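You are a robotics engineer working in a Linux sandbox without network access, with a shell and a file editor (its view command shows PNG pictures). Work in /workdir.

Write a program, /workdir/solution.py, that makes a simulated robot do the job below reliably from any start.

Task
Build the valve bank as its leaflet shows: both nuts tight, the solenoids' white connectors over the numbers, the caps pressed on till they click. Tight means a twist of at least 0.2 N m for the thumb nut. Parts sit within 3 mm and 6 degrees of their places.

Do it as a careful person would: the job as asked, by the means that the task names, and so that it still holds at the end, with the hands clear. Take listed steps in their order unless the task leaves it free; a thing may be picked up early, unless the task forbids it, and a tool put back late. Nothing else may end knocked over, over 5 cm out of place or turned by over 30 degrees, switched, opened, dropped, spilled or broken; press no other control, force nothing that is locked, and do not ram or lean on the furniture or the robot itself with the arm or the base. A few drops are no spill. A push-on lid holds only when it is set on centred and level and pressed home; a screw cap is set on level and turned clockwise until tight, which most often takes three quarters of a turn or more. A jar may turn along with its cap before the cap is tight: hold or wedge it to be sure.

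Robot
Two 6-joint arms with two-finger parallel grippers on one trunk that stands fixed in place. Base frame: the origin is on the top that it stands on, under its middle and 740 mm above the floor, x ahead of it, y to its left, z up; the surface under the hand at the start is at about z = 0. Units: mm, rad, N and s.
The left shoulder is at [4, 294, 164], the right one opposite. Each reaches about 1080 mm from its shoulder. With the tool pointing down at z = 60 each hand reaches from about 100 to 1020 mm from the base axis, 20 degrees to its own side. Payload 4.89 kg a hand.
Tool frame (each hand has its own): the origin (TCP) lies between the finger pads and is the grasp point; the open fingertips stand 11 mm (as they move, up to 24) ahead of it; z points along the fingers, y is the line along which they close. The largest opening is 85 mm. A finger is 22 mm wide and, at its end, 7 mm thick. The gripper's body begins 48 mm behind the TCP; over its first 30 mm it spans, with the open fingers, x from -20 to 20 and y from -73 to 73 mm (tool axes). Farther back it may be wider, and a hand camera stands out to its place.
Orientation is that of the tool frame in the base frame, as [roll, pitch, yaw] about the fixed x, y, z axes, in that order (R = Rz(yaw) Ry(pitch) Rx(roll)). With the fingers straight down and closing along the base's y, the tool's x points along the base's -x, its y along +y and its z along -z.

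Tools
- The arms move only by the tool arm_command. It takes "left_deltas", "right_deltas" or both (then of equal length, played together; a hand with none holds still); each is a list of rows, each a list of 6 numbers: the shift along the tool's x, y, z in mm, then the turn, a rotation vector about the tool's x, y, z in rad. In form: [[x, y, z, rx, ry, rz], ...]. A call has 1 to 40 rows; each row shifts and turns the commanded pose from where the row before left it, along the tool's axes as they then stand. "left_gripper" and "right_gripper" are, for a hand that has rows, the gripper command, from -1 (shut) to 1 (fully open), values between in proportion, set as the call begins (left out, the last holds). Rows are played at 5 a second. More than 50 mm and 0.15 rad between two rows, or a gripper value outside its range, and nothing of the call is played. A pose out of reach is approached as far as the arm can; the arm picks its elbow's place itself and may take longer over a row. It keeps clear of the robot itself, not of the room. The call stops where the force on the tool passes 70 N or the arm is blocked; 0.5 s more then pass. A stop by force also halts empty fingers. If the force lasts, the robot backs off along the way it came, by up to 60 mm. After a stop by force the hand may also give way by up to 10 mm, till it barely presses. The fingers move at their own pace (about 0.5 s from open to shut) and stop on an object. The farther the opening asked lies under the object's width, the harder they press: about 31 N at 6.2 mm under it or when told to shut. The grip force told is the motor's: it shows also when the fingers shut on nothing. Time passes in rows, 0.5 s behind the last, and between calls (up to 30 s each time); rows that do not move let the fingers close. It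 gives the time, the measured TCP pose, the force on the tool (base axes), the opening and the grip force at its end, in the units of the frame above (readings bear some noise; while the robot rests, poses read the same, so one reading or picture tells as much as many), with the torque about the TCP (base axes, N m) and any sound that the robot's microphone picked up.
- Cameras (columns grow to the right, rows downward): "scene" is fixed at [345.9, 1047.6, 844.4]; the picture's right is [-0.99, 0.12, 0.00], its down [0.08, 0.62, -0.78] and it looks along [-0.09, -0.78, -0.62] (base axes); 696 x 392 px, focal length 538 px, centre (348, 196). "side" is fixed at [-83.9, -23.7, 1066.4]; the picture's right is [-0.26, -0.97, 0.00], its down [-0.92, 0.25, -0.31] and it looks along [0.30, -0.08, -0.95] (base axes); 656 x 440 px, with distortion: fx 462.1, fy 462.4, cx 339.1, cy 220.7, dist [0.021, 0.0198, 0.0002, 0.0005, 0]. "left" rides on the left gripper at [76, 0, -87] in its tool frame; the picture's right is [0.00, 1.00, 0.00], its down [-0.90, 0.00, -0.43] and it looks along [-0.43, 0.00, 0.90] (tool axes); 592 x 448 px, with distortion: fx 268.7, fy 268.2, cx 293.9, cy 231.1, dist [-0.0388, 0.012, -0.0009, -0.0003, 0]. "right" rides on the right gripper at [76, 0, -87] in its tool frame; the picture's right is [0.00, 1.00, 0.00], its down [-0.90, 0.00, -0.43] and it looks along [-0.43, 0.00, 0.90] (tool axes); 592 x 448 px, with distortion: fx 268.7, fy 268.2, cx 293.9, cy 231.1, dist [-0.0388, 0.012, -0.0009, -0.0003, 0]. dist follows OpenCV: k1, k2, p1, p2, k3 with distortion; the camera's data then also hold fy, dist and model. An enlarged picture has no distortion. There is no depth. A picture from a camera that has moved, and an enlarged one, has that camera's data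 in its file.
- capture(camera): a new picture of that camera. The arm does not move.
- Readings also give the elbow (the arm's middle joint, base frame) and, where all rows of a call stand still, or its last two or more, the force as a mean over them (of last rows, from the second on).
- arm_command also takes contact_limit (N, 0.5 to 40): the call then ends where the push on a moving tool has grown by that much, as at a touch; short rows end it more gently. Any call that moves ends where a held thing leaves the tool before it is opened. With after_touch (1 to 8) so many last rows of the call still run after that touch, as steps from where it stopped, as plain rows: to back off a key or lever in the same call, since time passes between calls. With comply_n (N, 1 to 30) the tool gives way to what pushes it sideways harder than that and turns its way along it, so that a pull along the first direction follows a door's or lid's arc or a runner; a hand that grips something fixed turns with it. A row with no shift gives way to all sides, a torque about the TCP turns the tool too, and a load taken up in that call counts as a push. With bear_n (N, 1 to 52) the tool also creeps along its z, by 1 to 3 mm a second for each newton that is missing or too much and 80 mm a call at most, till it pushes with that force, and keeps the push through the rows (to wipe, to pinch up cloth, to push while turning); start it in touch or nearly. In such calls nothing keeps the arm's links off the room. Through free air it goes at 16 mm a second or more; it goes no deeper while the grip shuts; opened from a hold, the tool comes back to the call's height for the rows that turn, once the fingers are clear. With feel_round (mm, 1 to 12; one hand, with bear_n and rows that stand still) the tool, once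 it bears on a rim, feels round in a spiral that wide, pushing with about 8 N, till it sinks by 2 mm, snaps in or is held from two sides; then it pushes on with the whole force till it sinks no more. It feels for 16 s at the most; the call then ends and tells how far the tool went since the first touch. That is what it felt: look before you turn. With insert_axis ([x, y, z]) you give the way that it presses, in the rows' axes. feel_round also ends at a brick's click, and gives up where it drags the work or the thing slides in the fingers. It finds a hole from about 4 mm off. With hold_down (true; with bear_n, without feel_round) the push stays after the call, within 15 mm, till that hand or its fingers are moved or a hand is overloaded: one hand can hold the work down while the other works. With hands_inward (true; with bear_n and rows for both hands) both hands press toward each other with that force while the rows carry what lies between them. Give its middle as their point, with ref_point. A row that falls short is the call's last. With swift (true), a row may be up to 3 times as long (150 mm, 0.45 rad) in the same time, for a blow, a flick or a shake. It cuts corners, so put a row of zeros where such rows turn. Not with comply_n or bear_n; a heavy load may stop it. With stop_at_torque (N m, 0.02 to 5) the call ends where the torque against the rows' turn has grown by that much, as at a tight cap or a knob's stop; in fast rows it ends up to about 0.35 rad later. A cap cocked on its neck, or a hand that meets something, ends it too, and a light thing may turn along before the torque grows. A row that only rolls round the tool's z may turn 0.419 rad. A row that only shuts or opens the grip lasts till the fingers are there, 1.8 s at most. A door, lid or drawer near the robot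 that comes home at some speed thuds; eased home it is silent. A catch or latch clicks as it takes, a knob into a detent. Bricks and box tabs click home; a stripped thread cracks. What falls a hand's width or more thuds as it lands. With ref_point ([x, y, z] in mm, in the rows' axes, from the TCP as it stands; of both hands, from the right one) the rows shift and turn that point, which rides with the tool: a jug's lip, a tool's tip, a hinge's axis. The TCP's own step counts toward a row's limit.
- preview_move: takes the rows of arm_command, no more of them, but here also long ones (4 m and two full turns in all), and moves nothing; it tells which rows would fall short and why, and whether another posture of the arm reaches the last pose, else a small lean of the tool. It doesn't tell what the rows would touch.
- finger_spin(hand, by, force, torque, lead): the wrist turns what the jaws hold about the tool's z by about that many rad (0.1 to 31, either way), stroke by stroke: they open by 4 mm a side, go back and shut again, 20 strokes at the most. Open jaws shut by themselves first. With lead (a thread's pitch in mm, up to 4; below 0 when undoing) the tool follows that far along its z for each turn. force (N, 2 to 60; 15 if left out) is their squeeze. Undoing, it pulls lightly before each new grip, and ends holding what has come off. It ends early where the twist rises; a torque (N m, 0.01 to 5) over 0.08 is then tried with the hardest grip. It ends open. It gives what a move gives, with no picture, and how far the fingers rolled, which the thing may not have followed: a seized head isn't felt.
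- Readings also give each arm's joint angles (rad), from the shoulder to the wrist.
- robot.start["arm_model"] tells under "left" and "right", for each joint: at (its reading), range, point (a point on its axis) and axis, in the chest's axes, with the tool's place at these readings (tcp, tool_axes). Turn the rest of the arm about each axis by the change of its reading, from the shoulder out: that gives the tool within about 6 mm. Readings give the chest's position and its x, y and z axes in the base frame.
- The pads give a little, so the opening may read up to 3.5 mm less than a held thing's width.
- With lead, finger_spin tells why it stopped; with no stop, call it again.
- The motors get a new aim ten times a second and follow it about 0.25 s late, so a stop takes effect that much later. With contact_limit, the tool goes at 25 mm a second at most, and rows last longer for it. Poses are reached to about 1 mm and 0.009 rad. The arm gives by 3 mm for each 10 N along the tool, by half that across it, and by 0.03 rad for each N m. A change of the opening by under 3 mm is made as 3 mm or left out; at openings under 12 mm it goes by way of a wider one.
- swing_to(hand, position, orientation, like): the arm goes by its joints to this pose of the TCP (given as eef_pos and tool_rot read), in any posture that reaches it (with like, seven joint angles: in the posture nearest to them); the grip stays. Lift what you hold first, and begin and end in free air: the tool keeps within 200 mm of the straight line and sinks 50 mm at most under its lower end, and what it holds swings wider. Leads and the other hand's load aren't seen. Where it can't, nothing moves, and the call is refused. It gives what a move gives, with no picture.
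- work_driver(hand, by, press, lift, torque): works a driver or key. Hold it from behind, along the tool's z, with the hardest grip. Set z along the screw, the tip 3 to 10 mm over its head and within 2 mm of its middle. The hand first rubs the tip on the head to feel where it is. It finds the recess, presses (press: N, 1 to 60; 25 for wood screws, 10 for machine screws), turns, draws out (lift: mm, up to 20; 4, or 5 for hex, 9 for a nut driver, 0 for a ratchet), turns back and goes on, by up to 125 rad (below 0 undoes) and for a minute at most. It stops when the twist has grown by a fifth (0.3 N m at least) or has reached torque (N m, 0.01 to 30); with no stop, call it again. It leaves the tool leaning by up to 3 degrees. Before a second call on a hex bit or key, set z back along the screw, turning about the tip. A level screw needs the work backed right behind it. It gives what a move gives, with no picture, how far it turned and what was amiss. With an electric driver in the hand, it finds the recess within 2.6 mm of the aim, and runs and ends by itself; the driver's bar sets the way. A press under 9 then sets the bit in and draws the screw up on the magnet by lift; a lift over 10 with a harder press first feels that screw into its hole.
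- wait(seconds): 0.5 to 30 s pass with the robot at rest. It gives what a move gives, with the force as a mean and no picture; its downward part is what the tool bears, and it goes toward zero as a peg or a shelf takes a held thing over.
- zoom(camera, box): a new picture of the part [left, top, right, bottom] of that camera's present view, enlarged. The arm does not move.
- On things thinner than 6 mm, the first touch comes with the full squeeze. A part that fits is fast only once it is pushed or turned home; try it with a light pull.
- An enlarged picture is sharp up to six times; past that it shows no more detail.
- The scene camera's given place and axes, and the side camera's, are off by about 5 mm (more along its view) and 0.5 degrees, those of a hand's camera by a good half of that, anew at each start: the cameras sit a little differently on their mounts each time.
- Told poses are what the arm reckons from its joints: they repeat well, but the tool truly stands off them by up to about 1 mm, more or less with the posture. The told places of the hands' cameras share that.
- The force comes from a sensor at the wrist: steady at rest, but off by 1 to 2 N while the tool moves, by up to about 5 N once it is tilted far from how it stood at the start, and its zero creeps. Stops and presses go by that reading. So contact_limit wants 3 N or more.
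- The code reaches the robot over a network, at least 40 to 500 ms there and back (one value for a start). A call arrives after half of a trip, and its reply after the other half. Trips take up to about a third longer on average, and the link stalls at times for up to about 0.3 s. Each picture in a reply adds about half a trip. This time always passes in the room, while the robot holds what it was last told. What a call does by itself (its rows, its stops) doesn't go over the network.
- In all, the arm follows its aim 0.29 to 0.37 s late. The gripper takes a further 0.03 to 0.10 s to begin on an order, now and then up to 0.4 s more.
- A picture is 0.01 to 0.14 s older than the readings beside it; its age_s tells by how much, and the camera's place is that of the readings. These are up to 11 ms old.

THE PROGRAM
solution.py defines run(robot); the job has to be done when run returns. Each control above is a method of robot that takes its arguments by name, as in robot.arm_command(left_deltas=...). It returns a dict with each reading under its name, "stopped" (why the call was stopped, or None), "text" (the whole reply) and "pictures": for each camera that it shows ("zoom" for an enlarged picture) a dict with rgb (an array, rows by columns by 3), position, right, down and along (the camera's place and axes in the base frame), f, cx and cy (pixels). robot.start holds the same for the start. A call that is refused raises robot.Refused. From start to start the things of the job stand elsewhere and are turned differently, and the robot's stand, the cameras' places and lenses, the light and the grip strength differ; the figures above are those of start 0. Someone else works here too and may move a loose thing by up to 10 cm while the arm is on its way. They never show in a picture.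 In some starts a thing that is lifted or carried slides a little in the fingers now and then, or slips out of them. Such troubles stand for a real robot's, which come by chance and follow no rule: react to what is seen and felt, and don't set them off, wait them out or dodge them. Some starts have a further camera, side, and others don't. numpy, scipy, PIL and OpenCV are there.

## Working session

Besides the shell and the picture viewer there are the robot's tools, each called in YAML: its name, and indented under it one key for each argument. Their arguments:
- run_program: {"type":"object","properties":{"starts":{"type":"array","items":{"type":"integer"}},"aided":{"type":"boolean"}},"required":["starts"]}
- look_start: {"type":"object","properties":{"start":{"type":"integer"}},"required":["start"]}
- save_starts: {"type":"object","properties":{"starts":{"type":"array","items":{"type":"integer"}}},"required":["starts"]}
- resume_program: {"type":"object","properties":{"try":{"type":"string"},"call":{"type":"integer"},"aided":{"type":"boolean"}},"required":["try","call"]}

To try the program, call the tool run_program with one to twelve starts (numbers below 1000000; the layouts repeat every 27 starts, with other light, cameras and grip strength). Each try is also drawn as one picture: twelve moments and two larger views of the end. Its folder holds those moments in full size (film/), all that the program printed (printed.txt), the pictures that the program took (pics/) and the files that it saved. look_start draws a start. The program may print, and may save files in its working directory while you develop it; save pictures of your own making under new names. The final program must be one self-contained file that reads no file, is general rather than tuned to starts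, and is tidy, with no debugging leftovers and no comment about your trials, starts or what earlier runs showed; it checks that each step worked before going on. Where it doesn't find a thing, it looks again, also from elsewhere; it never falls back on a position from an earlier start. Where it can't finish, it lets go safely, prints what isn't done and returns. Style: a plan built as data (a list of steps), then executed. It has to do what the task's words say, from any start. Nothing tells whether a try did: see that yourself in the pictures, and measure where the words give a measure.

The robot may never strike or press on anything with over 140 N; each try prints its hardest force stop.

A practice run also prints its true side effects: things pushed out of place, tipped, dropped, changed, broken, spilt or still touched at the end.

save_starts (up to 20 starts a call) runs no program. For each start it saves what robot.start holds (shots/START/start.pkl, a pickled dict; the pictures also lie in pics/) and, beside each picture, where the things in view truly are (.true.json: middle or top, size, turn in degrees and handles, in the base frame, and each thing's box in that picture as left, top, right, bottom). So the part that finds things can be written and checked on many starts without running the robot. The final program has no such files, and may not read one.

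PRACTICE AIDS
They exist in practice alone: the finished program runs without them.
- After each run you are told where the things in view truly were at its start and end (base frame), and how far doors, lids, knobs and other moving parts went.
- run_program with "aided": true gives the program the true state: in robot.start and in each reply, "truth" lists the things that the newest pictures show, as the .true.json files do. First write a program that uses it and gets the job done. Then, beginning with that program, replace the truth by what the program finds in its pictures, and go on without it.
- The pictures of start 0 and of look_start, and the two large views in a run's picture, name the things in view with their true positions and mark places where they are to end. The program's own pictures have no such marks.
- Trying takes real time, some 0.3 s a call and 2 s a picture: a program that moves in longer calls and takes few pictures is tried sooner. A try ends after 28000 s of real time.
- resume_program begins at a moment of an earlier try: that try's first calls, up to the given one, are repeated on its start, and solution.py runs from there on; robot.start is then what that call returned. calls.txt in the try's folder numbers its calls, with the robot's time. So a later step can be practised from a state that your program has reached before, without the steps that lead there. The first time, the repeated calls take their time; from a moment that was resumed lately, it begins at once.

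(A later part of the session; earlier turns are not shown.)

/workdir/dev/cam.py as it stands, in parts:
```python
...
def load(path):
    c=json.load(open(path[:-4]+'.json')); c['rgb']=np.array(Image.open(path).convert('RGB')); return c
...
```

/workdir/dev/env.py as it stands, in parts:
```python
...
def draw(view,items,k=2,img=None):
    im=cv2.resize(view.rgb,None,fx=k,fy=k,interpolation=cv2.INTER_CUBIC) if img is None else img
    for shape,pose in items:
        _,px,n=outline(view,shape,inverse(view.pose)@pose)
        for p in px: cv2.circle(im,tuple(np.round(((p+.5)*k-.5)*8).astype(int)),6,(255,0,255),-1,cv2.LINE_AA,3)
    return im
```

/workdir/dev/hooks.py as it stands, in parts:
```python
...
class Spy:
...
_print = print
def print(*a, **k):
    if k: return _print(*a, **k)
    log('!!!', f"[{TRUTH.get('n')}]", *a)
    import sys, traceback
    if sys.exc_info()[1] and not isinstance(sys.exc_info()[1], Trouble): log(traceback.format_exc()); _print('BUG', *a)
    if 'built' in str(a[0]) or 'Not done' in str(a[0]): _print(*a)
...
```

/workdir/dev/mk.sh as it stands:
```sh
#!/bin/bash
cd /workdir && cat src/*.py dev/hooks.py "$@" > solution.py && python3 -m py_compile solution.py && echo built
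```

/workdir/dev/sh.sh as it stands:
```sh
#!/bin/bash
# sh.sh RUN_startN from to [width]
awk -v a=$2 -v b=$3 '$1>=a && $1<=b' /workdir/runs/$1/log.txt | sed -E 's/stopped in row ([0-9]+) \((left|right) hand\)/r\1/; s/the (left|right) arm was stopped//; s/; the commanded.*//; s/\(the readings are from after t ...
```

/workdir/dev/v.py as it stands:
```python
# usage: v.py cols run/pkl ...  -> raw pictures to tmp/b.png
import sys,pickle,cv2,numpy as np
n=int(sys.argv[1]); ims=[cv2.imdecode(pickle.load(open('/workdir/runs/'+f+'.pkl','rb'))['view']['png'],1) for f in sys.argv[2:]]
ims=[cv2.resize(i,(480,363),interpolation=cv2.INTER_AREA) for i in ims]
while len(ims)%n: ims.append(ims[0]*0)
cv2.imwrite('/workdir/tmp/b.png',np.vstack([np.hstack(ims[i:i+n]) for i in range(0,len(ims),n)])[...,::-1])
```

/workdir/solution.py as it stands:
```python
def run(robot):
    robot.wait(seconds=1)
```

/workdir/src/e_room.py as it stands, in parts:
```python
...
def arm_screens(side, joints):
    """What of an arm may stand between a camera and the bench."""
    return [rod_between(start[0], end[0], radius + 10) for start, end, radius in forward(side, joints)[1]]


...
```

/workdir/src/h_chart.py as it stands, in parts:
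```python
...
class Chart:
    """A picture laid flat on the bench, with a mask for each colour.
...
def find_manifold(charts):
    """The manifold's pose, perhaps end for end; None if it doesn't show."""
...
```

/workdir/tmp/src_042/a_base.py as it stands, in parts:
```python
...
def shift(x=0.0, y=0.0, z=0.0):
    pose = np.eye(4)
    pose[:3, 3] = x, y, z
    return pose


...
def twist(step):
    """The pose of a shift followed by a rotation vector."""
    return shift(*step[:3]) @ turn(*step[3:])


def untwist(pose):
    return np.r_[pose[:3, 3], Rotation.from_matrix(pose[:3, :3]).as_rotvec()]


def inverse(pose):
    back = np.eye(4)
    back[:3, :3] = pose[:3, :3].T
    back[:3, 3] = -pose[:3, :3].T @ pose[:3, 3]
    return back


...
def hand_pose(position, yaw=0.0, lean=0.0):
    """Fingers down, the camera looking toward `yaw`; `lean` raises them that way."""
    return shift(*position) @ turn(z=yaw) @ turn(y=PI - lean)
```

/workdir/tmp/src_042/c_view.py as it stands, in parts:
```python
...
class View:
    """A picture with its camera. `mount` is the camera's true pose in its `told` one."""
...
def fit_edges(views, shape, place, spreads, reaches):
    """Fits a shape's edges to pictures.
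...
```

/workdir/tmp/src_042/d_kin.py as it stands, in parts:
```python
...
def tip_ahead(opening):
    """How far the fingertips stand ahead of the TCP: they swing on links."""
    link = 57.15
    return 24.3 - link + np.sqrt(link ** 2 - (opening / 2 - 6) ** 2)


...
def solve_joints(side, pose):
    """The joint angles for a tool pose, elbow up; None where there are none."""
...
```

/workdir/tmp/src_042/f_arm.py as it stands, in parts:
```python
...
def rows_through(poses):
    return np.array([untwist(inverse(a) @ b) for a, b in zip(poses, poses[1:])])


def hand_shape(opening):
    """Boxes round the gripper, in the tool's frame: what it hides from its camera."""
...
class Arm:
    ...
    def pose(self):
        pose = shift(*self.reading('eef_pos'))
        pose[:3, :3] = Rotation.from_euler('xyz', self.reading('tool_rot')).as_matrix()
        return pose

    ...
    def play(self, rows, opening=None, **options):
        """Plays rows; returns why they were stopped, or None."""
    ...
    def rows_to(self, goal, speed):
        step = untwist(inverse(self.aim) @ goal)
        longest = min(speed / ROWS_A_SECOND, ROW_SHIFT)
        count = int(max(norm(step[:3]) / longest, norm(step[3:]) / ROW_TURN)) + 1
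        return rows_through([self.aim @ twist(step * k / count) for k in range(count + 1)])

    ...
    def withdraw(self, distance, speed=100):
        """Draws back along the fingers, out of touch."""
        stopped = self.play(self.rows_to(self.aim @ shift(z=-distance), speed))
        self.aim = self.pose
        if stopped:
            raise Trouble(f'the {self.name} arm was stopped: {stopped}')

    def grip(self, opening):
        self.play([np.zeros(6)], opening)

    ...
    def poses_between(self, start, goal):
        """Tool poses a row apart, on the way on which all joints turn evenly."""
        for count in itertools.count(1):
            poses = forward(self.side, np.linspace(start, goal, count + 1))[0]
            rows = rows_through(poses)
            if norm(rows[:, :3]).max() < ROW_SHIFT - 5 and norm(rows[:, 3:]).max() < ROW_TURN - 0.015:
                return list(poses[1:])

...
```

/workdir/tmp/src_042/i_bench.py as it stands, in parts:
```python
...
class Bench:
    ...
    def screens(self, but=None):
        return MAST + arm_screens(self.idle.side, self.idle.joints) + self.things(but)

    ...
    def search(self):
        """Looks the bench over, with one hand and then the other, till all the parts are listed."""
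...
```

resume_program:
  try: "runs/043_start15"
  call: 259

```text
start 15: the program ran to its end; ended at 327 s after 1 calls; force stops 0; side effects: none; picture: runs/045_start15/film.png
truly, at the start (base frame, mm): valve cartridge middle [106.0, 236.0, 39.0], turned 78.0 degrees; valve cartridge middle [354.0, 168.0, 39.0], turned 100.0 degrees; valve cartridge middle [128.0, 56.0, 39.0], turned -20.0 degrees; clamp bar middle [227.0, 325.0, 18.0], turned -89.0 degrees; red solenoid middle [74.0, -168.0, 16.0], turned -75.0 degrees; black solenoid middle [85.0, -14.0, 16.0], turned -2.0 degrees; green solenoid middle [369.0, -71.0, 16.0], turned 178.0 degrees; thumb nut middle [189.0, -356.0, 9.0], turned -36.0 degrees; thumb nut middle [343.0, -175.0, 9.0], turned -81.0 degrees; solenoid cap middle [290.0, -403.0, 8.0], turned -87.0 degrees; solenoid cap middle [154.0, -174.0, 8.0], turned -9.0 degrees; solenoid cap middle [273.0, -294.0, 8.0], turned -151.0 degrees; valve bank leaflet middle [523.0, -3.0, 133.0], turned -92.0 degrees; stock carton middle [599.0, -320.0, 50.0], turned -90.0 degrees; stock carton middle [599.0, 314.0, 45.0], turned -91.0 degrees; stock carton middle [599.0, 494.0, 60.0], turned -90.0 degrees
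truly, at the end (base frame, mm): valve cartridge middle [254.0, 49.0, 61.0], turned 146.0 degrees; valve cartridge middle [254.0, -3.0, 61.0], turned 126.0 degrees; valve cartridge middle [254.0, -55.0, 61.0], turned -7.0 degrees; clamp bar middle [255.0, -3.0, 54.0], turned -90.0 degrees; red solenoid middle [74.0, -168.0, 16.0], turned -75.0 degrees; black solenoid middle [85.0, -14.0, 16.0], turned -2.0 degrees; green solenoid middle [343.0, -6.0, 16.0], turned -167.0 degrees; thumb nut middle [189.0, -356.0, 9.0], turned -36.0 degrees; thumb nut middle [387.0, 49.0, 13.0], turned 75.0 degrees; solenoid cap middle [290.0, -403.0, 8.0], turned -87.0 degrees; solenoid cap middle [154.0, -174.0, 8.0], turned -9.0 degrees; solenoid cap middle [273.0, -294.0, 8.0], turned -151.0 degrees; cartridge rack middle [327.0, 297.0, 10.0], turned -90.0 degrees; bar rest middle [227.0, 325.0, 7.0], turned -89.0 degrees; valve bank leaflet middle [523.0, -3.0, 133.0], turned -92.0 degrees; stock carton middle [599.0, 314.0, 45.0], turned -91.0 degrees
```

```bash
cd /workdir; cat > tmp/r_b.py <<'E'
def run(robot):
    arm = Arm(Spy(robot), 'right')
    arm.withdraw(STEM_TOP * 0 + 110 - (arm.pose[2, 3] - tip_ahead(36)))
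    goal = hand_pose((254.2, -2.8, 163.5), 0); goal[:3, :3] = Rotation.from_euler('xyz', [-3.14, 0.002, -1.569]).as_matrix()
    poses = arm.poses_between(arm.joints, solve_joints(-1, goal))
    _print(len(poses), arm.play(np.vstack([arm.rows_to(poses[0], np.inf), *rows_through(poses)])), arm.heard)
    arm.grip(10); _print(robot.wait(seconds=8).get('heard'))
E
dev/mk.sh tmp/r_b.py
```

```text
built
```

resume_program:
  try: "runs/043_start15"
  call: 203

```text
start 15: the program ran to its end; ended at 267 s after 5 calls; force stops 0; side effects: none; picture: runs/046_start15/film.png
truly, at the start (base frame, mm): valve cartridge middle [106.0, 236.0, 39.0], turned 78.0 degrees; valve cartridge middle [354.0, 168.0, 39.0], turned 100.0 degrees; valve cartridge middle [128.0, 56.0, 39.0], turned -20.0 degrees; clamp bar middle [227.0, 325.0, 18.0], turned -89.0 degrees; red solenoid middle [74.0, -168.0, 16.0], turned -75.0 degrees; black solenoid middle [85.0, -14.0, 16.0], turned -2.0 degrees; green solenoid middle [369.0, -71.0, 16.0], turned 178.0 degrees; thumb nut middle [189.0, -356.0, 9.0], turned -36.0 degrees; thumb nut middle [343.0, -175.0, 9.0], turned -81.0 degrees; solenoid cap middle [290.0, -403.0, 8.0], turned -87.0 degrees; solenoid cap middle [154.0, -174.0, 8.0], turned -9.0 degrees; solenoid cap middle [273.0, -294.0, 8.0], turned -151.0 degrees; valve bank leaflet middle [523.0, -3.0, 133.0], turned -92.0 degrees; stock carton middle [599.0, -320.0, 50.0], turned -90.0 degrees; stock carton middle [599.0, 314.0, 45.0], turned -91.0 degrees; stock carton middle [599.0, 494.0, 60.0], turned -90.0 degrees
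truly, at the end (base frame, mm): valve cartridge middle [254.0, 49.0, 61.0], turned 139.0 degrees; valve cartridge middle [254.0, -3.0, 61.0], turned 128.0 degrees; valve cartridge middle [254.0, -55.0, 61.0], turned -5.0 degrees; clamp bar middle [126.0, -4.0, 4.0], turned -96.0 degrees; red solenoid middle [74.0, -168.0, 16.0], turned -75.0 degrees; black solenoid middle [85.0, -14.0, 16.0], turned -2.0 degrees; green solenoid middle [369.0, -71.0, 16.0], turned 178.0 degrees; thumb nut middle [189.0, -356.0, 9.0], turned -36.0 degrees; thumb nut middle [343.0, -175.0, 9.0], turned -81.0 degrees; solenoid cap middle [290.0, -403.0, 8.0], turned -87.0 degrees; solenoid cap middle [154.0, -174.0, 8.0], turned -9.0 degrees; solenoid cap middle [273.0, -294.0, 8.0], turned -151.0 degrees; valve bank leaflet middle [523.0, -3.0, 133.0], turned -92.0 degrees; cartridge rack middle [327.0, 297.0, 10.0], turned -90.0 degrees; bar rest middle [227.0, 325.0, 7.0], turned -89.0 degrees
8 None ['None', 'None']
None
```

```bash
cd /workdir; f() { grep -E "TOSS|near|!!!|replan|DONE|STUCK|dragged" runs/043_start$1/log.txt | tail -$2 | sed -E 's/array//; s/  +/ /g; s/fit \[[^]]*\]//; s/ F \[.*//; s/\[[0-9]+\] //' | cut -c1-150; echo; }; f 1 26; f 14 24; f 8 12; grep -B6 -A12 "does not sit right" runs/043_start24/log.txt | sed -E 's/array//; s/  +/ /g' | cut -c1-150
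```

```text
 2550 !!! cap onto station 2: no cap is found where it was seen
 2569 replan [370.62 91.61 7.5 ] [370.19 93.59 9.5 ] tcp [373.3 245. 135.2]
 2578 replan [370.23 93.91 9.5 ] [370.62 91.61 7.5 ] tcp [370.3 91.3 137.1]
 2597 replan [370.45 91.85 7.5 ] [370.23 93.91 9.5 ] tcp [372.9 245.2 135.4]
 2605 replan [370.32 93.63 9.5 ] [370.45 91.85 7.5 ] tcp [370. 91.6 136.9]
 2622 replan [370.61 91.25 7.5 ] [370.32 93.63 9.5 ] tcp [373.4 244.3 135. ]
 2622 !!! cap onto station 2: no cap is found where it was seen
 2632 replan [370.46 93.82 9.5 ] [370.61 91.25 7.5 ] tcp [370.4 90.7 137.2]
 2652 replan [370.43 92.2 7.5 ] [370.46 93.82 9.5 ] tcp [373.9 245. 135.1]
 2662 replan [370.03 93.58 9.5 ] [370.43 92.2 7.5 ] tcp [370. 91.6 137. ]
 2679 replan [370.77 91.63 7.5 ] [370.03 93.58 9.5 ] tcp [373.1 244.6 134.8]
 2689 replan [370.28 93.54 9.5 ] [370.77 91.63 7.5 ] tcp [370.7 90.6 136.7]
 2689 !!! cap onto station 2: no cap is found where it was seen
 2706 replan [370.48 91.55 7.5 ] [370.28 93.54 9.5 ] tcp [373.6 244.6 135.7]
 2715 replan [370.19 93.74 9.5 ] [370.48 91.55 7.5 ] tcp [370.5 90.9 136.9]
 2733 replan [370.88 91.98 7.5 ] [370.19 93.74 9.5 ] tcp [373.8 244.3 135.4]
 2742 replan [370.07 93.84 9.5 ] [370.88 91.98 7.5 ] tcp [371.1 91.2 136.5]
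 2759 replan [371.01 91.37 7.5 ] [370.07 93.84 9.5 ] tcp [373.2 244.4 135.2]
 2759 !!! cap onto station 2: no cap is found where it was seen
 2768 replan [370.09 93.93 9.5 ] [371.01 91.37 7.5 ] tcp [371.3 90.8 136.7]
 2785 replan [370.76 91.58 7.5 ] [370.09 93.93 9.5 ] tcp [373.4 245.3 135.8]
 2794 replan [370.26 93.98 9.5 ] [370.76 91.58 7.5 ] tcp [370.7 91.1 136.9]
 2811 replan [370.63 91.91 7.5 ] [370.26 93.98 9.5 ] tcp [373.2 245. 135.9]
 2819 replan [370.3 94.14 9.5 ] [370.63 91.91 7.5 ] tcp [370.7 91.6 137.4]
 2819 !!! cap onto station 2: no cap is found where it was seen
 2819 === STUCK

 496 near039 left clamp bar w 36 lean 0.00 [ 168.9 -203.9 0. ]  s 0.98 dz -0.0 true [ 0.1 -1.1 -0. ] 135.0 0
 542 === DONE clamp bar over the stems t 338.5
 558 near046 left thumb nut w 25 lean 0.00 [ 214.7 -388.3 0. ]  s 0.83 dz 0.0 true [-0.7 -0.7 -0. ] -29.0 0
 586 === TOSSED thumb nut from [251. -18. 192.] [([4, -112, 9], 178, 0), ([354, -7, 9], 43, 180)]
 620 near051 left thumb nut w 25 lean 0.35 relay [ 4.3 -110.9 0. ]  s 0.90 dz 0.0 true [-0.3 -1.1 -0. ] 178.0 0
 679 near055 left thumb nut w 25 lean 0.00 [ 319.4 -303.5 0. ]  s 0.86 dz 0.0 true [-0.4 -0.5 -0. ] 104.0 0
 707 === TOSSED thumb nut from [ 320. -219. 160.] [([285, -224, 13], 98, 90), ([354, -7, 9], 43, 180)]
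 837 replan [353.41 -6.72 9. ] [355.16 -5.79 9. ] tcp [334. -5.8 140.4]
 987 near061 left thumb nut w 25 lean 0.17 relay [ 293.8 -222.2 12.4]  s 0.71 dz 0.0 true [ 0.1 -0.5 0.6] 98.0 90
 1153 near064 right thumb nut w 25 lean 0.23 relay [ 314.1 -297.4 6.4]  s 0.66 dz 0.0 true [ 0.7 -0.7 0.2] -75.0 48
 1325 near068 left thumb nut w 25 lean 0.00 [ 321.1 -229. 0. ]  s 0.86 dz 0.0 true [-0.1 -1. -0. ] -112.0 0
 1347 === TOSSED thumb nut from [ 317. -206. 131.] [([318, -206, 9], -82, 0), ([354, -7, 9], 43, 180)]
 1458 near073 right thumb nut w 25 lean 0.00 [ 317.4 -206.2 0. ]  s 0.90 dz 0.0 true [ 0.6 0.2 -0. ] -82.0 0
 1478 === TOSSED thumb nut from [ 320. -196. 122.] [([311, -149, 9], 82, 180), ([354, -7, 9], 43, 180)]
 1623 replan [ 311.36 -148.1 9. ] [ 312.09 -147.57 9. ] tcp [ 311.4 -148.5 140.1]
 1748 near080 right thumb nut w 25 lean 0.87 relay [354.8 -7.2 18. ]  s 0.82 dz 0.0 true [-0.8 0.2 -0. ] 43.0 180
 1938 near084 left thumb nut w 25 lean 0.52 relay [316. 87.1 12.4]  s 0.79 dz 0.0 true [ 1. -1.1 0.6] 0.0 90
 2123 near088 right thumb nut w 25 lean 0.00 [322. 169.7 0. ]  s 0.95 dz 0.0 true [-1. 0.3 -0. ] -24.0 0
 2147 === TOSSED thumb nut from [226. 115. 145.] [([311, -149, 9], 82, 180), ([370, 442, 13], 89, 90), ([370, 451, 13], 89, 90)]
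 2292 near092 left thumb nut w 25 lean 0.17 relay [360. 451.6 12.4]  s 0.80 dz 0.0 true [1. 0.6 0.6] 89.0 90
 2502 near095 right thumb nut w 25 lean 0.40 relay [321.5 137.3 6.4]  s 0.79 dz 0.0 true [-0.4 0.5 0.2] 172.0 53
 2650 near099 left thumb nut w 25 lean 0.00 [343.8 420.8 0. ]  s 0.90 dz 0.0 true [ 1.2 0.2 -0. ] 122.0 0
 2718 === DONE thumb nut onto stud 1 t 2008.4
 2857 === DONE thumb nut 1 tight t 2093.1

 2886 replan [145.65 172.35 9.5 ] [143.23 172.01 7.5 ] tcp [271.6 247.1 135.2]
 2886 !!! cap onto station 3: no cap is found where it was seen
 2898 replan [143.57 172.23 7.5 ] [145.65 172.35 9.5 ] tcp [296.1 175.7 135.5]
 2907 replan [145.66 172.43 9.5 ] [143.57 172.23 7.5 ] tcp [271.7 246.9 135.2]
 2919 replan [143.37 172.02 7.5 ] [145.66 172.43 9.5 ] tcp [296.4 176.3 136. ]
 2930 replan [146.18 172.56 9.5 ] [143.37 172.02 7.5 ] tcp [271.8 247.1 135.7]
 2947 replan [143.43 172.3 7.5 ] [146.18 172.56 9.5 ] tcp [296.1 177. 135.4]
 2947 !!! cap onto station 3: no cap is found where it was seen
 2957 replan [145.37 172.56 9.5 ] [143.43 172.3 7.5 ] tcp [271.3 247.1 135.7]
 2969 replan [143.46 171.65 7.5 ] [145.37 172.56 9.5 ] tcp [296. 175.8 135.6]
 2980 replan [145.7 172.38 9.5 ] [143.46 171.65 7.5 ] tcp [271.4 246.4 135.3]
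 2992 replan [143.61 171.86 7.5 ] [145.7 172.38 9.5 ] tcp [295.7 175.7 135.9]

 558 [195] manifold042 [ 253.62 -104.36 0. ] [ 0.26 -0. -0.01] s 0.88 161
 569 [201] stopped in row 4 (left hand): TOUCH 
 575 [203] left 39.7 tcp [248.5 -53.3 129.9] F [-1.1, 0.5, 5.6] Tz 0.04 w 46.1 g 23.8 q5 2.50
 596 [204] stopped in row 5 (left hand): it sank and bears again, or is held from two sides 
 596 [204] left -1.6 tcp [247.9 -47.9 88.3] F [-0.6, 0.0, 1.2] Tz 0.01 w 46.1 g 23.4 q5 2.48
 602 [207] confirm043 [-0.75 2.76 -1.67] yaw -0.6 s 0.89 163 true [-0.7 0.3 0.3] -90.0 0
 602 !!! [207] red solenoid onto station 1: the red solenoid does not sit right
 626 id 44 red [258. -21.] -> ('red solenoid', ([247.3, -48.4, 73.7]), 0, -91, 1.05)
 633 [213] mouth045 red solenoid facing 0.95 contrast 0.38 true [-0.3 -3.6 0.3] -90.0 0
 638 [215] near046 left red solenoid w 46 lean 0.00 [252.8 -47.4 56.2] fit [-0.5 1. ] s 0.95 dz -1.5 true [ 0.2 -4.6 1.8] -90.0 0
 646 [219] gripped047 w 46.1 g 24.1 fit [-1.3 0.9] s 0.93 off [-0.3 1.3 0.2] slide [ 0.1 -0.2] -0.3 s 0.93 true [ 1.2 -4.5 1.8] -91.0 0
 656 [224] gauge048 w 46.1 still 0.84 of 79 med 0.08 slide [ 0.2 -0.3] -0.5 s 0.84 true [ 1.1 -4.5 1.7] -90.0 0
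 658 [225] manifold049 [ 253.69 -104.36 0. ] [ 0.07 -0. 0. ] s 0.89 161
 663 [227] stopped in row 4 (left hand): TOUCH 
 670 [229] left 39.5 tcp [249.3 -53.2 129.9] F [-1.2, 0.6, 5.8] Tz 0.01 w 46.1 g 23.8 q5 2.50
 685 [230] stopped in row 5 (left hand): it sank and bears again, or is held from two sides 
 685 [230] left -1.8 tcp [247.9 -47.4 88.4] F [-0.1, 0.6, 1.5] Tz -0.04 w 46.1 g 24.1 q5 2.49
 692 [233] confirm050 [-0.68 2.48 -0.21] yaw -1.5 s 0.67 174 true [-0.7 0.4 0.3] -90.0 0
 692 [233] === DONE red solenoid onto station 1 t 415.7
```

```bash
cd /workdir; cat tmp/g1.py; grep " id " runs/043_start1/log.txt | tail -2 | cut -c1-140;  grep " id " runs/043_start8/log.txt | tail -2| cut -c1-140; A=$(ls runs/043_start1/id*.pkl | tail -2 | sed 's/runs.//; s/.pkl//'); B=$(ls runs/043_start8/id*.pkl | tail -2 | sed 's/runs.//; s/.pkl//'); echo $A $B; python3 dev/v.py 2 $A $B; cp tmp/b.png tmp/c.png; dev/sh.sh 043_start24 0 558 150 | grep -E "cal|near|grip|confirm" | tail -8; python3 tmp/g1.py 043_start24/near046 043_start24/confirm043 043_start24/gripped047
```

```text
exec(open('/workdir/dev/ids.py').read())
ims=[]
for f in sys.argv[1:]:
    d=pickle.load(open('/workdir/runs/'+f+'.pkl','rb')); v=undump(d['view']); k=KN[d['kind']]
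    P=d['tool']@d['held'] if d['held'] is not None else d['place']
    ims.append(draw(v,[(k.shape,P)],1))
n=3
while len(ims)%n: ims.append(ims[0]*0)
cv2.imwrite('/workdir/tmp/b.png',np.vstack([np.hstack(ims[i:i+n]) for i in range(0,len(ims),n)])[...,::-1])
 2807 id 273 brass [371.  95.] -> ('cap', array([370.6,  91.9,   7.5]), 0, 0, 1.17)
 2819 id 275 brass [370.  94.] -> ('cap', array([370.3,  94.1,   9.5]), 90, 89, 1.32)
 2990 id 289 brass [147. 172.] -> ('cap', array([143.7, 171.8,   7.5]), 0, 0, 1.2)
 3002 id 291 brass [147. 174.] -> ('cap', array([145.6, 173. ,   9.5]), 90, 1, 1.21)
043_start1/id273 043_start1/id275 043_start8/id289 043_start8/id291
 344 [126] near026 right cartridge w 12 lean 0.00 [296.6 -51.7 5.3] fit [-2.2 0.5] s 0.87 dz 5.3 true [0.4 0.7 1.8] -38.0 0
 351 [130] gripped027 w 11.9 g 23.8 fit [1. 0.6] s 0.58 off [-0.7 0.6 0.9] slide [-0.6 0.2] -0.6 s 0.57 true [-0.6 0.1 1.8] -38.0 0
 407 [147] confirm030 [-0.38 0.47 -0.46] yaw 0.0 s 0.87 180 true [-0.6 1.6 1.1] 54.0 0
 427 [154] near032 right clamp bar w 36 lean 0.00 [183.8 169.1 14. ] fit [-0.2 -0.2] s 0.96 dz -0.0 true [-0.8 1.9 -0. ] -87.0 0
 436 [158] gripped033 w 36.0 g 23.5 fit [-0.3 -0.3] s 0.88 off [0.7 0.3 0.6] slide [ 0.1 -0.3] -0.1 s 0.91 true [0. 2.2 0. ] -87.0 0
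 483 [173] confirm036 [0.37 0.08 0.95] yaw -0.0 s 0.92 250 true [0.6 2.4 0.3] -90.0 0
 522 [184] near039 left red solenoid w 46 lean 0.00 [ 202.2 -395.6 -1.6] fit [-0.8 0. ] s 0.97 dz -1.6 true [ 3.9 -0.8 1.6] -20.0 0
 531 [189] gripped040 w 46.1 g 23.7 fit [-1.2 -0.9] s 0.94 off [-0.7 1.3 -0. ] slide [-0.4 0.3] 1.2 s 0.92 true [ 5.1 -0.6 1.6] -20.0 0
```

View /workdir/tmp/c.png

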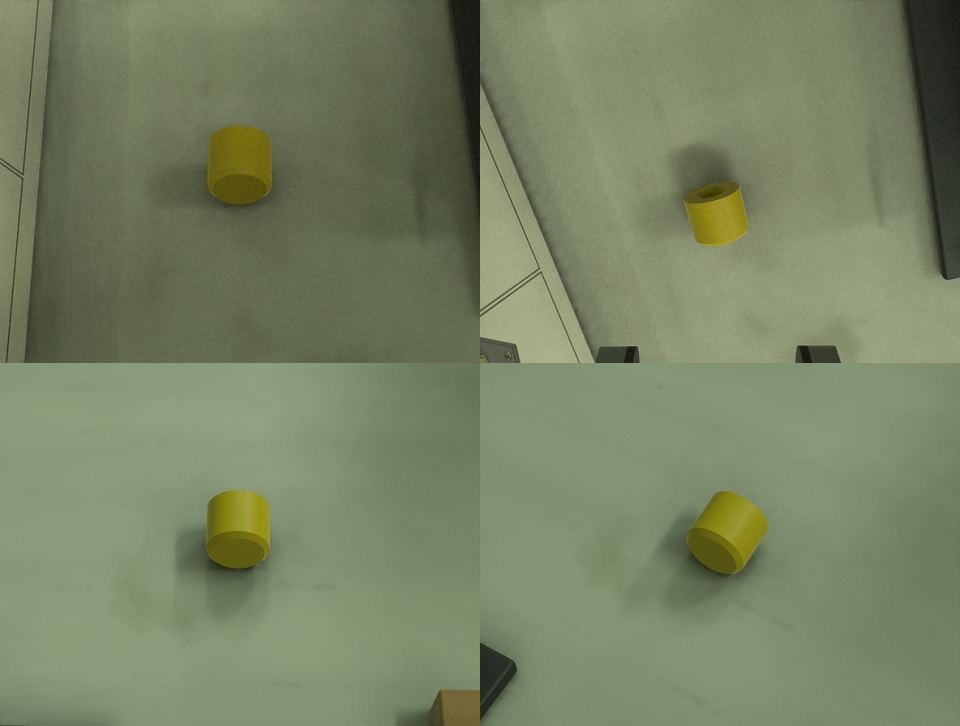

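View /workdir/tmp/b.png

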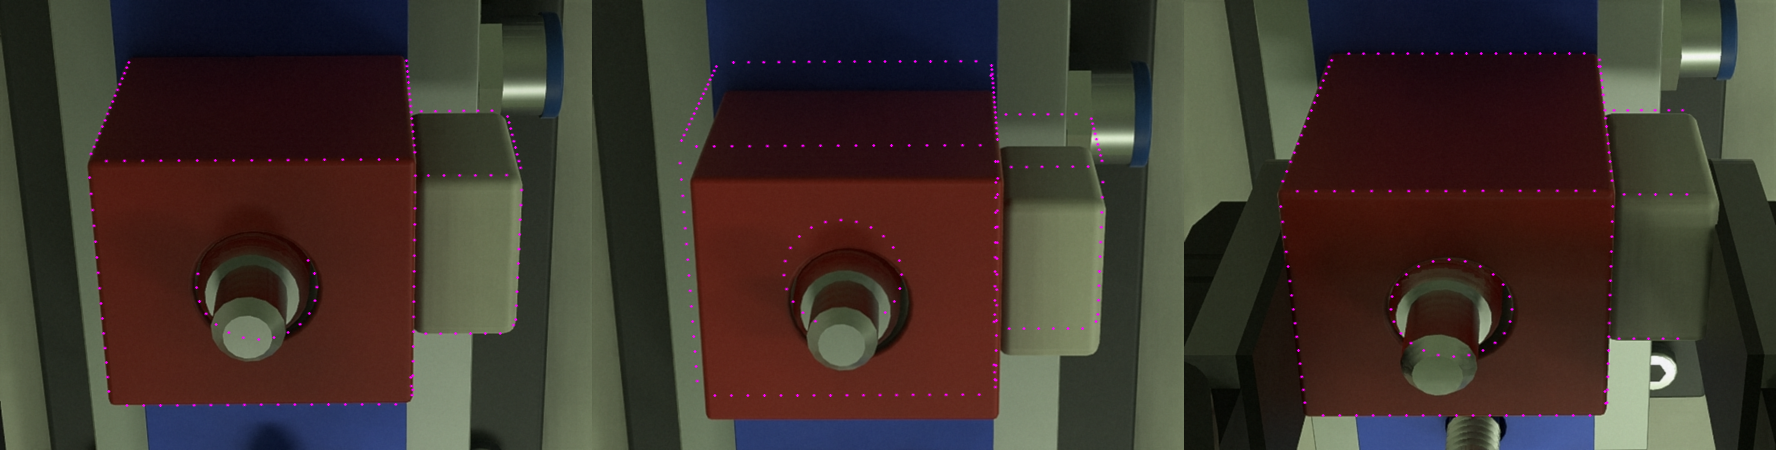

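```bash
cd /workdir; grep -H " cal " runs/0[34]*_start24/log.txt runs/0[34]*_start10/log.txt | sed -E 's/  +/ /g' | cut -c1-150; python3 - <<'E'
import re,glob,numpy as np,collections
# per run and hand: mean |true| offset of the near fits, and dz
for f in sorted(glob.glob('runs/04[123]_*/log.txt')+glob.glob('runs/032_*/log.txt')):
    D=collections.defaultdict(list)
    for l in open(f):
        m=re.search(r'near\d+ (left|right) (.*?) w .*lean 0.00 .* s ([\d.]+) dz ([-\d.]+) true \[([^\]]*)\]',l)
        if m and float(m[3])>.6 and 'cart' not in m[2]: D[m[1]].append([float(m[4]),*map(float,m[5].split())])
    s=''
    for h,v in D.items():
        v=np.array(v); e=np.hypot(v[:,1],v[:,2]); s+=f' {h[0]} n{len(v)} {np.median(e):.1f}/{e.max():.1f} dz{np.mean(v[:,0]!=0):.1f}'
    if any(np.median(np.hypot(np.array(v)[:,1],np.array(v)[:,2]))>1.7 or np.mean(np.array(v)[:,0]!=0)>.4 for v in D.values()): print(f[5:-8],s)
E
```

```text
runs/032_start24/log.txt: 49 cal left [ 254.04 -103.1 ] [ 3.26 -0.73 -7.19 8.33 1.07 2.95]
runs/032_start24/log.txt: 78 cal right [ 254.16 -103.92] [ 2.04 -0.9 -4.31 0.06 11.23 3.31]
runs/043_start24/log.txt: 39 cal left [ 256.98 -105.49] [ 5.89 2.75 -5.37 10.03 -7.88 0.19]
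runs/043_start24/log.txt: 74 cal right [ 253.69 -104.46] [ 4.22 -2.17 -4.66 -2.83 4.49 -1.79]
runs/030_start10/log.txt: 58 cal left [253.78 -2.79] [-3.22 -0.76 0.77 7.19 -2.08 5.09]
runs/030_start10/log.txt: 91 cal right [254.02 -3.05] [ 2.33 -1.48 -2.41 -4.14 2.92 -0.4 ]
runs/032_start10/log.txt: 44 cal left [253.76 -2.9 ] [-3.83 -0.89 0.7 5.95 -1.27 5.5 ]
runs/032_start10/log.txt: 68 cal right [254.03 -3.08] [ 1.37 -2.63 -2.94 -8.19 5.26 1.69]
runs/042_start10/log.txt: 71 cal left [253.89 -3.01] [-2.79 -0.67 0.73 6.16 -3.83 4.94]
runs/042_start10/log.txt: 112 cal right [254.21 -3.27] [ 0.92 -1.73 -2.69 -5.35 5.86 2.48]
032_start10  r n3 2.0/2.2 dz0.0 l n11 0.9/1.4 dz0.0
041_start11  r n6 2.0/2.5 dz0.2
042_start10  r n4 1.1/1.3 dz0.0 l n9 0.8/1.5 dz0.4
042_start12  r n7 1.8/1.9 dz0.0 l n3 0.4/0.5 dz0.0
043_start24  r n9 1.4/2.1 dz0.0 l n11 3.7/4.6 dz0.4
```

```bash
cd /workdir; ls runs/043_start24/pics | grep png | head -24 | tr '\n' ' '; ls runs/043_start24/pics | wc -l; cat runs/043_start24/pics/$(ls runs/043_start24/pics | grep left.json | sed -n 3p); echo; cat src/c_view.py; cat dev/cam.py | head -20
```

```text
000_left.png 000_right.png 000_scene.png 000_side.png 001_left.png 002_right.png 009_left.png 013_left.png 016_left.png 020_left.png 024_left.png 027_left.png 031_left.png 040_right.png 044_right.png 047_right.png 051_right.png 054_right.png 055_zoom.png 060_right.png 061_zoom.png 062_zoom.png 063_zoom.png 064_zoom.png 630
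{"position": [138.7, 230.8, 516.2], "right": [0.0002, 1.0, 0.0021], "down": [0.9024, -0.0012, 0.4311], "along": [0.4311, 0.0018, -0.9024], "f": 268.7, "cx": 293.9, "cy": 231.1, "fy": 268.2, "dist": [-0.0388, 0.012, -0.0009, -0.0003, 0], "model": "radial", "age_s": 0.049}

# ---------------------------------------------------------------- pictures

class View:
    """A picture with its camera. `mount` is the camera's true pose in its `told` one."""

    def __init__(self, picture, told, mount):
        self.rgb = np.ascontiguousarray(picture['rgb'][..., :3])
        self.told, self.pose = told, told @ mount
        self.focal = np.array([picture['f'], picture.get('fy', picture['f'])], float)
        self.centre = np.array([picture['cx'], picture['cy']], float) - 0.5
        self.lens = np.array(picture.get('dist', np.zeros(5)), float)
        self.size = np.array(self.rgb.shape[1::-1])
        self.smooth = cv2.GaussianBlur(self.rgb.astype(np.float32), (0, 0), 0.8)
        self.screens = []

    @cached_property
    def grain(self):
        """The slope that noise alone gives the picture, as `nearest_edges` measures it."""
        root = np.sqrt(self.smooth + 8)
        return np.median(norm(root[:, 2:] - root[:, :-2]))

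    @property
    def eye(self):
        return self.pose[:3, 3]

    def pixels(self, points):
        """Where points of the camera's frame show; far outside if they are not ahead."""
        ahead = points[..., 2] > 5
        depth = np.where(ahead, points[..., 2], 1.0)
        x, y = points[..., 0] / depth, points[..., 1] / depth
        k1, k2, p1, p2, k3 = self.lens
        r2 = x * x + y * y
        gain = 1 + r2 * (k1 + r2 * (k2 + r2 * k3))
        bent = np.stack([x * gain + 2 * p1 * x * y + p2 * (r2 + 2 * x * x),
                         y * gain + p1 * (r2 + 2 * y * y) + 2 * p2 * x * y], -1)
        return np.where((ahead & (r2 < 4))[..., None], bent * self.focal + self.centre, -1e4)

    def project(self, points):
        return self.pixels(apply(inverse(self.pose), points))

    def inside(self, pixels, border=2):
        return ((pixels >= border) & (pixels < self.size - 1 - border)).all(-1)

    def screened(self, points):
        """Which points lie behind the things that are known to stand in the way."""
        hidden = np.zeros(len(points), bool)
        for shape, pose in self.screens:
            back = inverse(pose)
            hidden |= shape.hides(apply(back, points), apply(back, self.eye))
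        return hidden

    def on_level(self, pixel, z):
        """Where the ray through a pixel meets the level plane at height z."""
        flat = (np.asarray(pixel, float) - self.centre) / self.focal
        flat = cv2.undistortPoints(flat.reshape(1, 1, 2), np.eye(3), self.lens).ravel()
        ray = self.pose[:3, :3] @ np.r_[flat, 1.0]
        return self.eye + ray * (z - self.eye[2]) / min(ray[2], -1e-6)

    def slant(self, points):
        """How far from straight down (rad) the camera sees points."""
        return np.arctan2(norm(points[..., :2] - self.eye[:2]), self.eye[2] - points[..., 2])

    def scale(self, point):
        """Pixels to the mm at a point."""
        return self.focal[0] / max(apply(inverse(self.pose), point)[2], 5.0)

    def sample(self, pixels, image=None):
        pixels = pixels.astype(np.float32)
        return cv2.remap(self.smooth if image is None else image, pixels[..., 0], pixels[..., 1],
                         cv2.INTER_LINEAR, borderMode=cv2.BORDER_REPLICATE)


def outline(view, shape, placed):
    """The visible edges of a shape at `placed` (camera frame): points, pixels, normals."""
    points, tangents = shape.edges(inverse(placed)[:3, 3])
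    pixels = view.pixels(apply(placed, points))
    along = view.pixels(apply(placed, points + 0.1 * tangents)) - pixels
    keep = view.inside(pixels) & ~view.screened(apply(view.pose @ placed, points))
    normals = along[:, ::-1] * [1, -1] / (norm(along)[:, None] + 1e-9)
    return points[keep], pixels[keep], normals[keep]


def nearest_edges(view, pixels, normals, reach):
    """How far along its normal each pixel has an edge of the picture, and how strong."""
    count = int(np.ceil(reach)) + 2
    steps = np.arange(-count, count + 1.0)
    across = pixels[:, None] + steps[None, :, None] * normals[:, None]
    along = normals[:, None, ::-1] * [1.5, -1.5]
    profile = np.sqrt(sum(view.sample(across + k * along) for k in (-1, 0, 1)) / 3 + 8)
    slope = norm(profile[:, 2:] - profile[:, :-2])
    before, here, after = slope[:, :-2], slope[:, 1:-1], slope[:, 2:]
    steps = steps[2:-2]
    merit = np.where((here >= before) & (here > after), np.sqrt(here), 0)
    merit = merit * np.exp(-(steps / reach) ** 2)
    best = np.arange(len(pixels)), merit.argmax(1)
    bend = np.minimum(before[best] - 2 * here[best] + after[best], -1e-6)
    fine = np.clip(0.5 * (before[best] - after[best]) / bend, -0.5, 0.5)
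    return steps[best[1]] + fine, np.where(merit[best] > 0, here[best], 0)


Fit = namedtuple('Fit', 'values support count')
EDGE_CONTRAST = 0.3
FINE_REACHES = (3, 2, 1.5, 1, 0.7, 0.7)


def fit_edges(views, shape, place, spreads, reaches):
    """Fits a shape's edges to pictures.

    `place(values, view)` gives the shape's pose in a view's camera frame. The values begin
    at zero and are expected within `spreads`. Edges are sought within each of `reaches`
    (mm) in turn. The support is the share of the visible edges that the pictures show.
    """
    spreads = np.asarray(spreads, float)
    values, support, count = np.zeros(len(spreads)), 0.0, 0
    for reach in reaches:
        slopes, gaps, strengths, tolerances = [], [], [], []
        for view in views:
            placed = place(values, view)
            points, pixels, normals = outline(view, shape, placed)
            if len(points) < 8:
                continue
            scale = view.focal[0] / apply(placed, points)[:, 2].mean()
            span = max(reach * scale, 2.0)
            gap, strength = nearest_edges(view, pixels, normals, span)
            nudged = [view.pixels(apply(place(values + nudge, view), points))
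                      for nudge in np.diag(spreads * 1e-3)]
            slopes.append(np.stack([((n - pixels) * normals).sum(1) * 1e3 for n in nudged], 1))
            gaps.append(gap)
            strengths.append(strength)
            tolerances.append(np.full(len(gap), span / 4))
        if not gaps:
            return Fit(values, 0.0, 0)
        slope, gap, strength, tolerance = map(np.concatenate, (slopes, gaps, strengths, tolerances))
        trust = np.clip(strength / EDGE_CONTRAST - 0.7, 0, 2) / tolerance ** 2 / 8
        step = np.zeros(len(spreads))
        for _ in range(6):
            weight = trust / (1 + ((gap - slope @ step) / tolerance) ** 2)
            step = np.linalg.solve(slope.T * weight @ slope + np.eye(len(step)),
                                   slope.T @ (weight * gap) - values / spreads)
        values = values + step * spreads
        close = np.abs(gap - slope @ step) < 2 * tolerance
        support, count = np.mean(close & (strength > EDGE_CONTRAST)), len(gap)
    return Fit(values, support, count)


def refine(views, shape, pose, spreads, reaches):
    """Fits a shape that is near a pose. `spreads` are for the values of `Shape.moved`."""
    fit = fit_edges(views, shape, lambda values, view: inverse(view.pose) @ shape.moved(pose, values),
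                    np.maximum(spreads, 1e-4), reaches)
    return shape.moved(pose, fit.values), fit
import json,numpy as np,cv2
from PIL import Image
def load(path):
    c=json.load(open(path[:-4]+'.json')); c['rgb']=np.array(Image.open(path).convert('RGB')); return c
def proj(c,P):
    P=np.asarray(P,float); M=np.array([c['right'],c['down'],c['along']],float)
    q=(P-np.array(c['position']))@M.T
    x=q[...,0]/q[...,2]; y=q[...,1]/q[...,2]
    if 'dist' in c:
        k1,k2,p1,p2,k3=c['dist']; r2=x*x+y*y; k=1+r2*(k1+r2*(k2+r2*k3))
        x,y=x*k+2*p1*x*y+p2*(r2+2*x*x), y*k+p1*(r2+2*y*y)+2*p2*x*y
    return np.stack([c['f']*x+c['cx'],c.get('fy',c['f'])*y+c['cy']],-1)
def rect(c,o,u,v,ur,vr,s=3,grid=10,gain=1.0):
    a=np.arange(ur[0],ur[1],1/s); b=np.arange(vr[1],vr[0],-1/s)
    A,B=np.meshgrid(a,b); P=np.array(o,float)+A[...,None]*np.array(u,float)+B[...,None]*np.array(v,float)
    uv=proj(c,P).astype(np.float32)-0.5
    im=cv2.remap(c['rgb'],uv[...,0],uv[...,1],cv2.INTER_CUBIC)
    if gain!=1: im=(255*(im/255.)**(1/gain)).astype(np.uint8)
    if grid:
        ov=im.copy()
```

```bash
cd /workdir; sed -n '/^def best_supported/,/^def lights_at/p' src/h_chart.py; cat > tmp/c1.py <<'E'
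exec(open('/workdir/dev/sv.py').read())
def pic(f):
    c=load(f); P=np.eye(4); P[:3]=np.c_[c['right'],c['down'],c['along'],c['position']]
    P[:3,:3]=Rotation.from_matrix(P[:3,:3]).as_matrix()
    name=f[:-4].split('_')[-1]; side=SIDES[name]; tool=P@inverse(CAMERA_IN_TOOL)
    v=View(c,P,np.eye(4)); j=solve_joints(side,tool)
    v.screens=[(hand_shape(85),tool)]+([] if j is None else arm_screens(side,j)[:5])+MAST+arm_screens(-side,PARKED)
    return v
def views_of(run):
    F=sorted(glob.glob(f'/workdir/runs/{run}/pics/0*.png')); F=[f for f in F if int(os.path.basename(f)[:3])>2]
    F=F[:next(k for k,f in enumerate(F) if 'zoom' in f)]
    return [pic(f) for f in F if 'left' in f],[pic(f) for f in F if 'right' in f][:4]
def cal(views,M0,mount=np.eye(4),reaches=[8,6,4,3,2,1.5,1,.7,.7]):
    man=lambda v: M0@twist([v[0],v[1],0,0,0,v[2]])
    fit=fit_edges(views,MANIFOLD,lambda v,w: inverse(w.told@mount@twist(v[3:]))@man(v),[10,10,.1,3,3,3,.01,.01,.01],reaches)
    return man(fit.values),mount@twist(fit.values[3:]),fit
TOP=np.array([[-45.0, -520.0], [400.0, 700]])
def show(M,m,fit): return f'{M[:2,3].round(1)} {(untwist(m)*[1,1,1,1e3,1e3,1e3]).round(1)} s {fit.support:.2f} {fit.count}'
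if __name__=='__main__' and len(sys.argv)>1:
  for run in sys.argv[1:]:
    L,R=views_of(run); print(run,len(L),len(R))
    M0=find_manifold([Chart(v,TOP) for v in L[:-4]]); print(M0[:2,3])
    for v in L[-4:]: v.screens.append((FITTINGS,M0))
    M,m,fit=cal(L,M0); print(show(M,m,fit))
    M,m,fit=cal(L,M,m); print(show(M,m,fit))
    ims=[]
    for v in L[-4:]: v.pose=v.told@m; ims.append(draw(v,[(MANIFOLD,M)],1))
    cv2.imwrite('/workdir/tmp/b.png',np.vstack([np.hstack(ims[:2]),np.hstack(ims[2:])])[...,::-1])
E
python3 tmp/c1.py 032_start24 043_start24
```

```text
def best_supported(fits):
    """Of fits of a large shape, the pose that the pictures bear out best; None if none will do."""
    fits = [(fit.support, pose) for pose, fit in fits if fit.support > 0.5 and fit.count > 150]
    return max(fits, key=lambda each: each[0])[1] if fits else None


def find_manifold(charts):
    """The manifold's pose, perhaps end for end; None if it doesn't show."""
    fits = []
    for chart in charts:
        ahead = shift(*chart.view.on_level(chart.view.size * [0.5, 0.35], 0))
        pose = max((chart.match(MANIFOLD, ahead @ turn(z=yaw), 300)
                    for yaw in np.arange(60) * PI / 60), key=agreed).pose
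        guess = max((chart.match(MANIFOLD, pose @ turn(z=yaw), 20) for yaw in (-0.025, 0, 0.025)),
                    key=agreed)
        fits.append(refine([chart.view], MANIFOLD, guess.pose, (8, 8, 0, 0, 0, 0.05), (8, 6, 4)))
    return best_supported(fits)


def right_way_round(charts, pose):
    """Of the manifold's two ways round, that which has its silencer and ports where they show."""
    def shown(way):
        return sum((chart.masks[colour] & chart.shadow([(FITTINGS, way)], 1, [colour])).sum()
                   for chart in charts for colour in ('brass', 'blue'))

    return max((pose, pose @ turn(z=PI)), key=shown)


def lights_at(charts, points):
032_start24 7 4
[ 259.97 -105.2 ]
[ 254.4 -101.7] [ 4.5 -0.5 -8.5  6.4 -1.5 -0.5] s 0.90 3355
[ 254.4 -101.7] [ 4.5 -0.5 -8.6  6.4 -1.6 -0.5] s 0.90 3354
043_start24 7 4
[ 260.18 -105.27]
[ 254.3 -101.6] [ 4.5 -0.3 -8.6  6.9 -1.2 -0.2] s 0.91 3352
[ 254.3 -101.6] [ 4.5 -0.2 -8.6  6.9 -1.2 -0.2] s 0.91 3352
```

```bash
cd /workdir; cat > tmp/c2.py <<'E'
A=__import__('sys').argv[1:]; __import__('sys').argv[1:]=[]
exec(open('/workdir/tmp/c1.py').read())
rng=np.random.default_rng(0)
for run in A:
    L,R=views_of(run); M0=find_manifold([Chart(v,TOP) for v in L[:-4]])
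    for v in L[-4:]: v.screens.append((FITTINGS,M0))
    for k in range(8):
        M1=shift(*rng.normal(size=2)*2)@M0; t=time.time()
        M,m,fit=cal(L,M1); s=show(M,m,fit); t=time.time()-t
        M,m,fit=cal(L,M,m); print(M1[:2,3].round(),s,'|',M[:2,3].round(1),'%.2f'%fit.support,'%.1fs'%t)
E
python3 tmp/c2.py 043_start24
```

```text
[ 260. -106.] [ 254.3 -101.6] [ 4.5 -0.3 -8.6  6.9 -1.2 -0.2] s 0.91 3352 | [ 254.3 -101.6] 0.91 0.5s
[ 261. -105.] [ 256.9 -103.8] [ 5.9  3.2 -7.   9.4 -6.9 -1.7] s 0.84 3361 | [ 254.3 -101.6] 0.91 0.5s
[ 259. -105.] [ 254.3 -101.6] [ 4.5 -0.3 -8.6  6.9 -1.2 -0.2] s 0.91 3352 | [ 254.3 -101.6] 0.91 0.5s
[ 263. -103.] [ 266.4 -102.9] [ 3.6 17.7 -1.6 21.3 -1.6 -0.5] s 0.75 3390 | [ 266.4 -102.8] 0.75 0.5s
[ 259. -108.] [ 254.3 -101.6] [ 4.5 -0.3 -8.6  6.9 -1.2 -0.2] s 0.91 3352 | [ 254.3 -101.6] 0.91 0.5s
[ 259. -105.] [ 254.3 -101.6] [ 4.5 -0.3 -8.6  6.9 -1.2 -0.2] s 0.91 3352 | [ 254.3 -101.6] 0.91 0.5s
[ 256. -106.] [ 254.3 -101.6] [ 4.5 -0.3 -8.6  6.9 -1.2 -0.2] s 0.91 3352 | [ 254.3 -101.6] 0.91 0.5s
[ 258. -107.] [ 254.3 -101.6] [ 4.5 -0.3 -8.6  6.9 -1.2 -0.2] s 0.91 3352 | [ 254.3 -101.6] 0.91 0.5s
```

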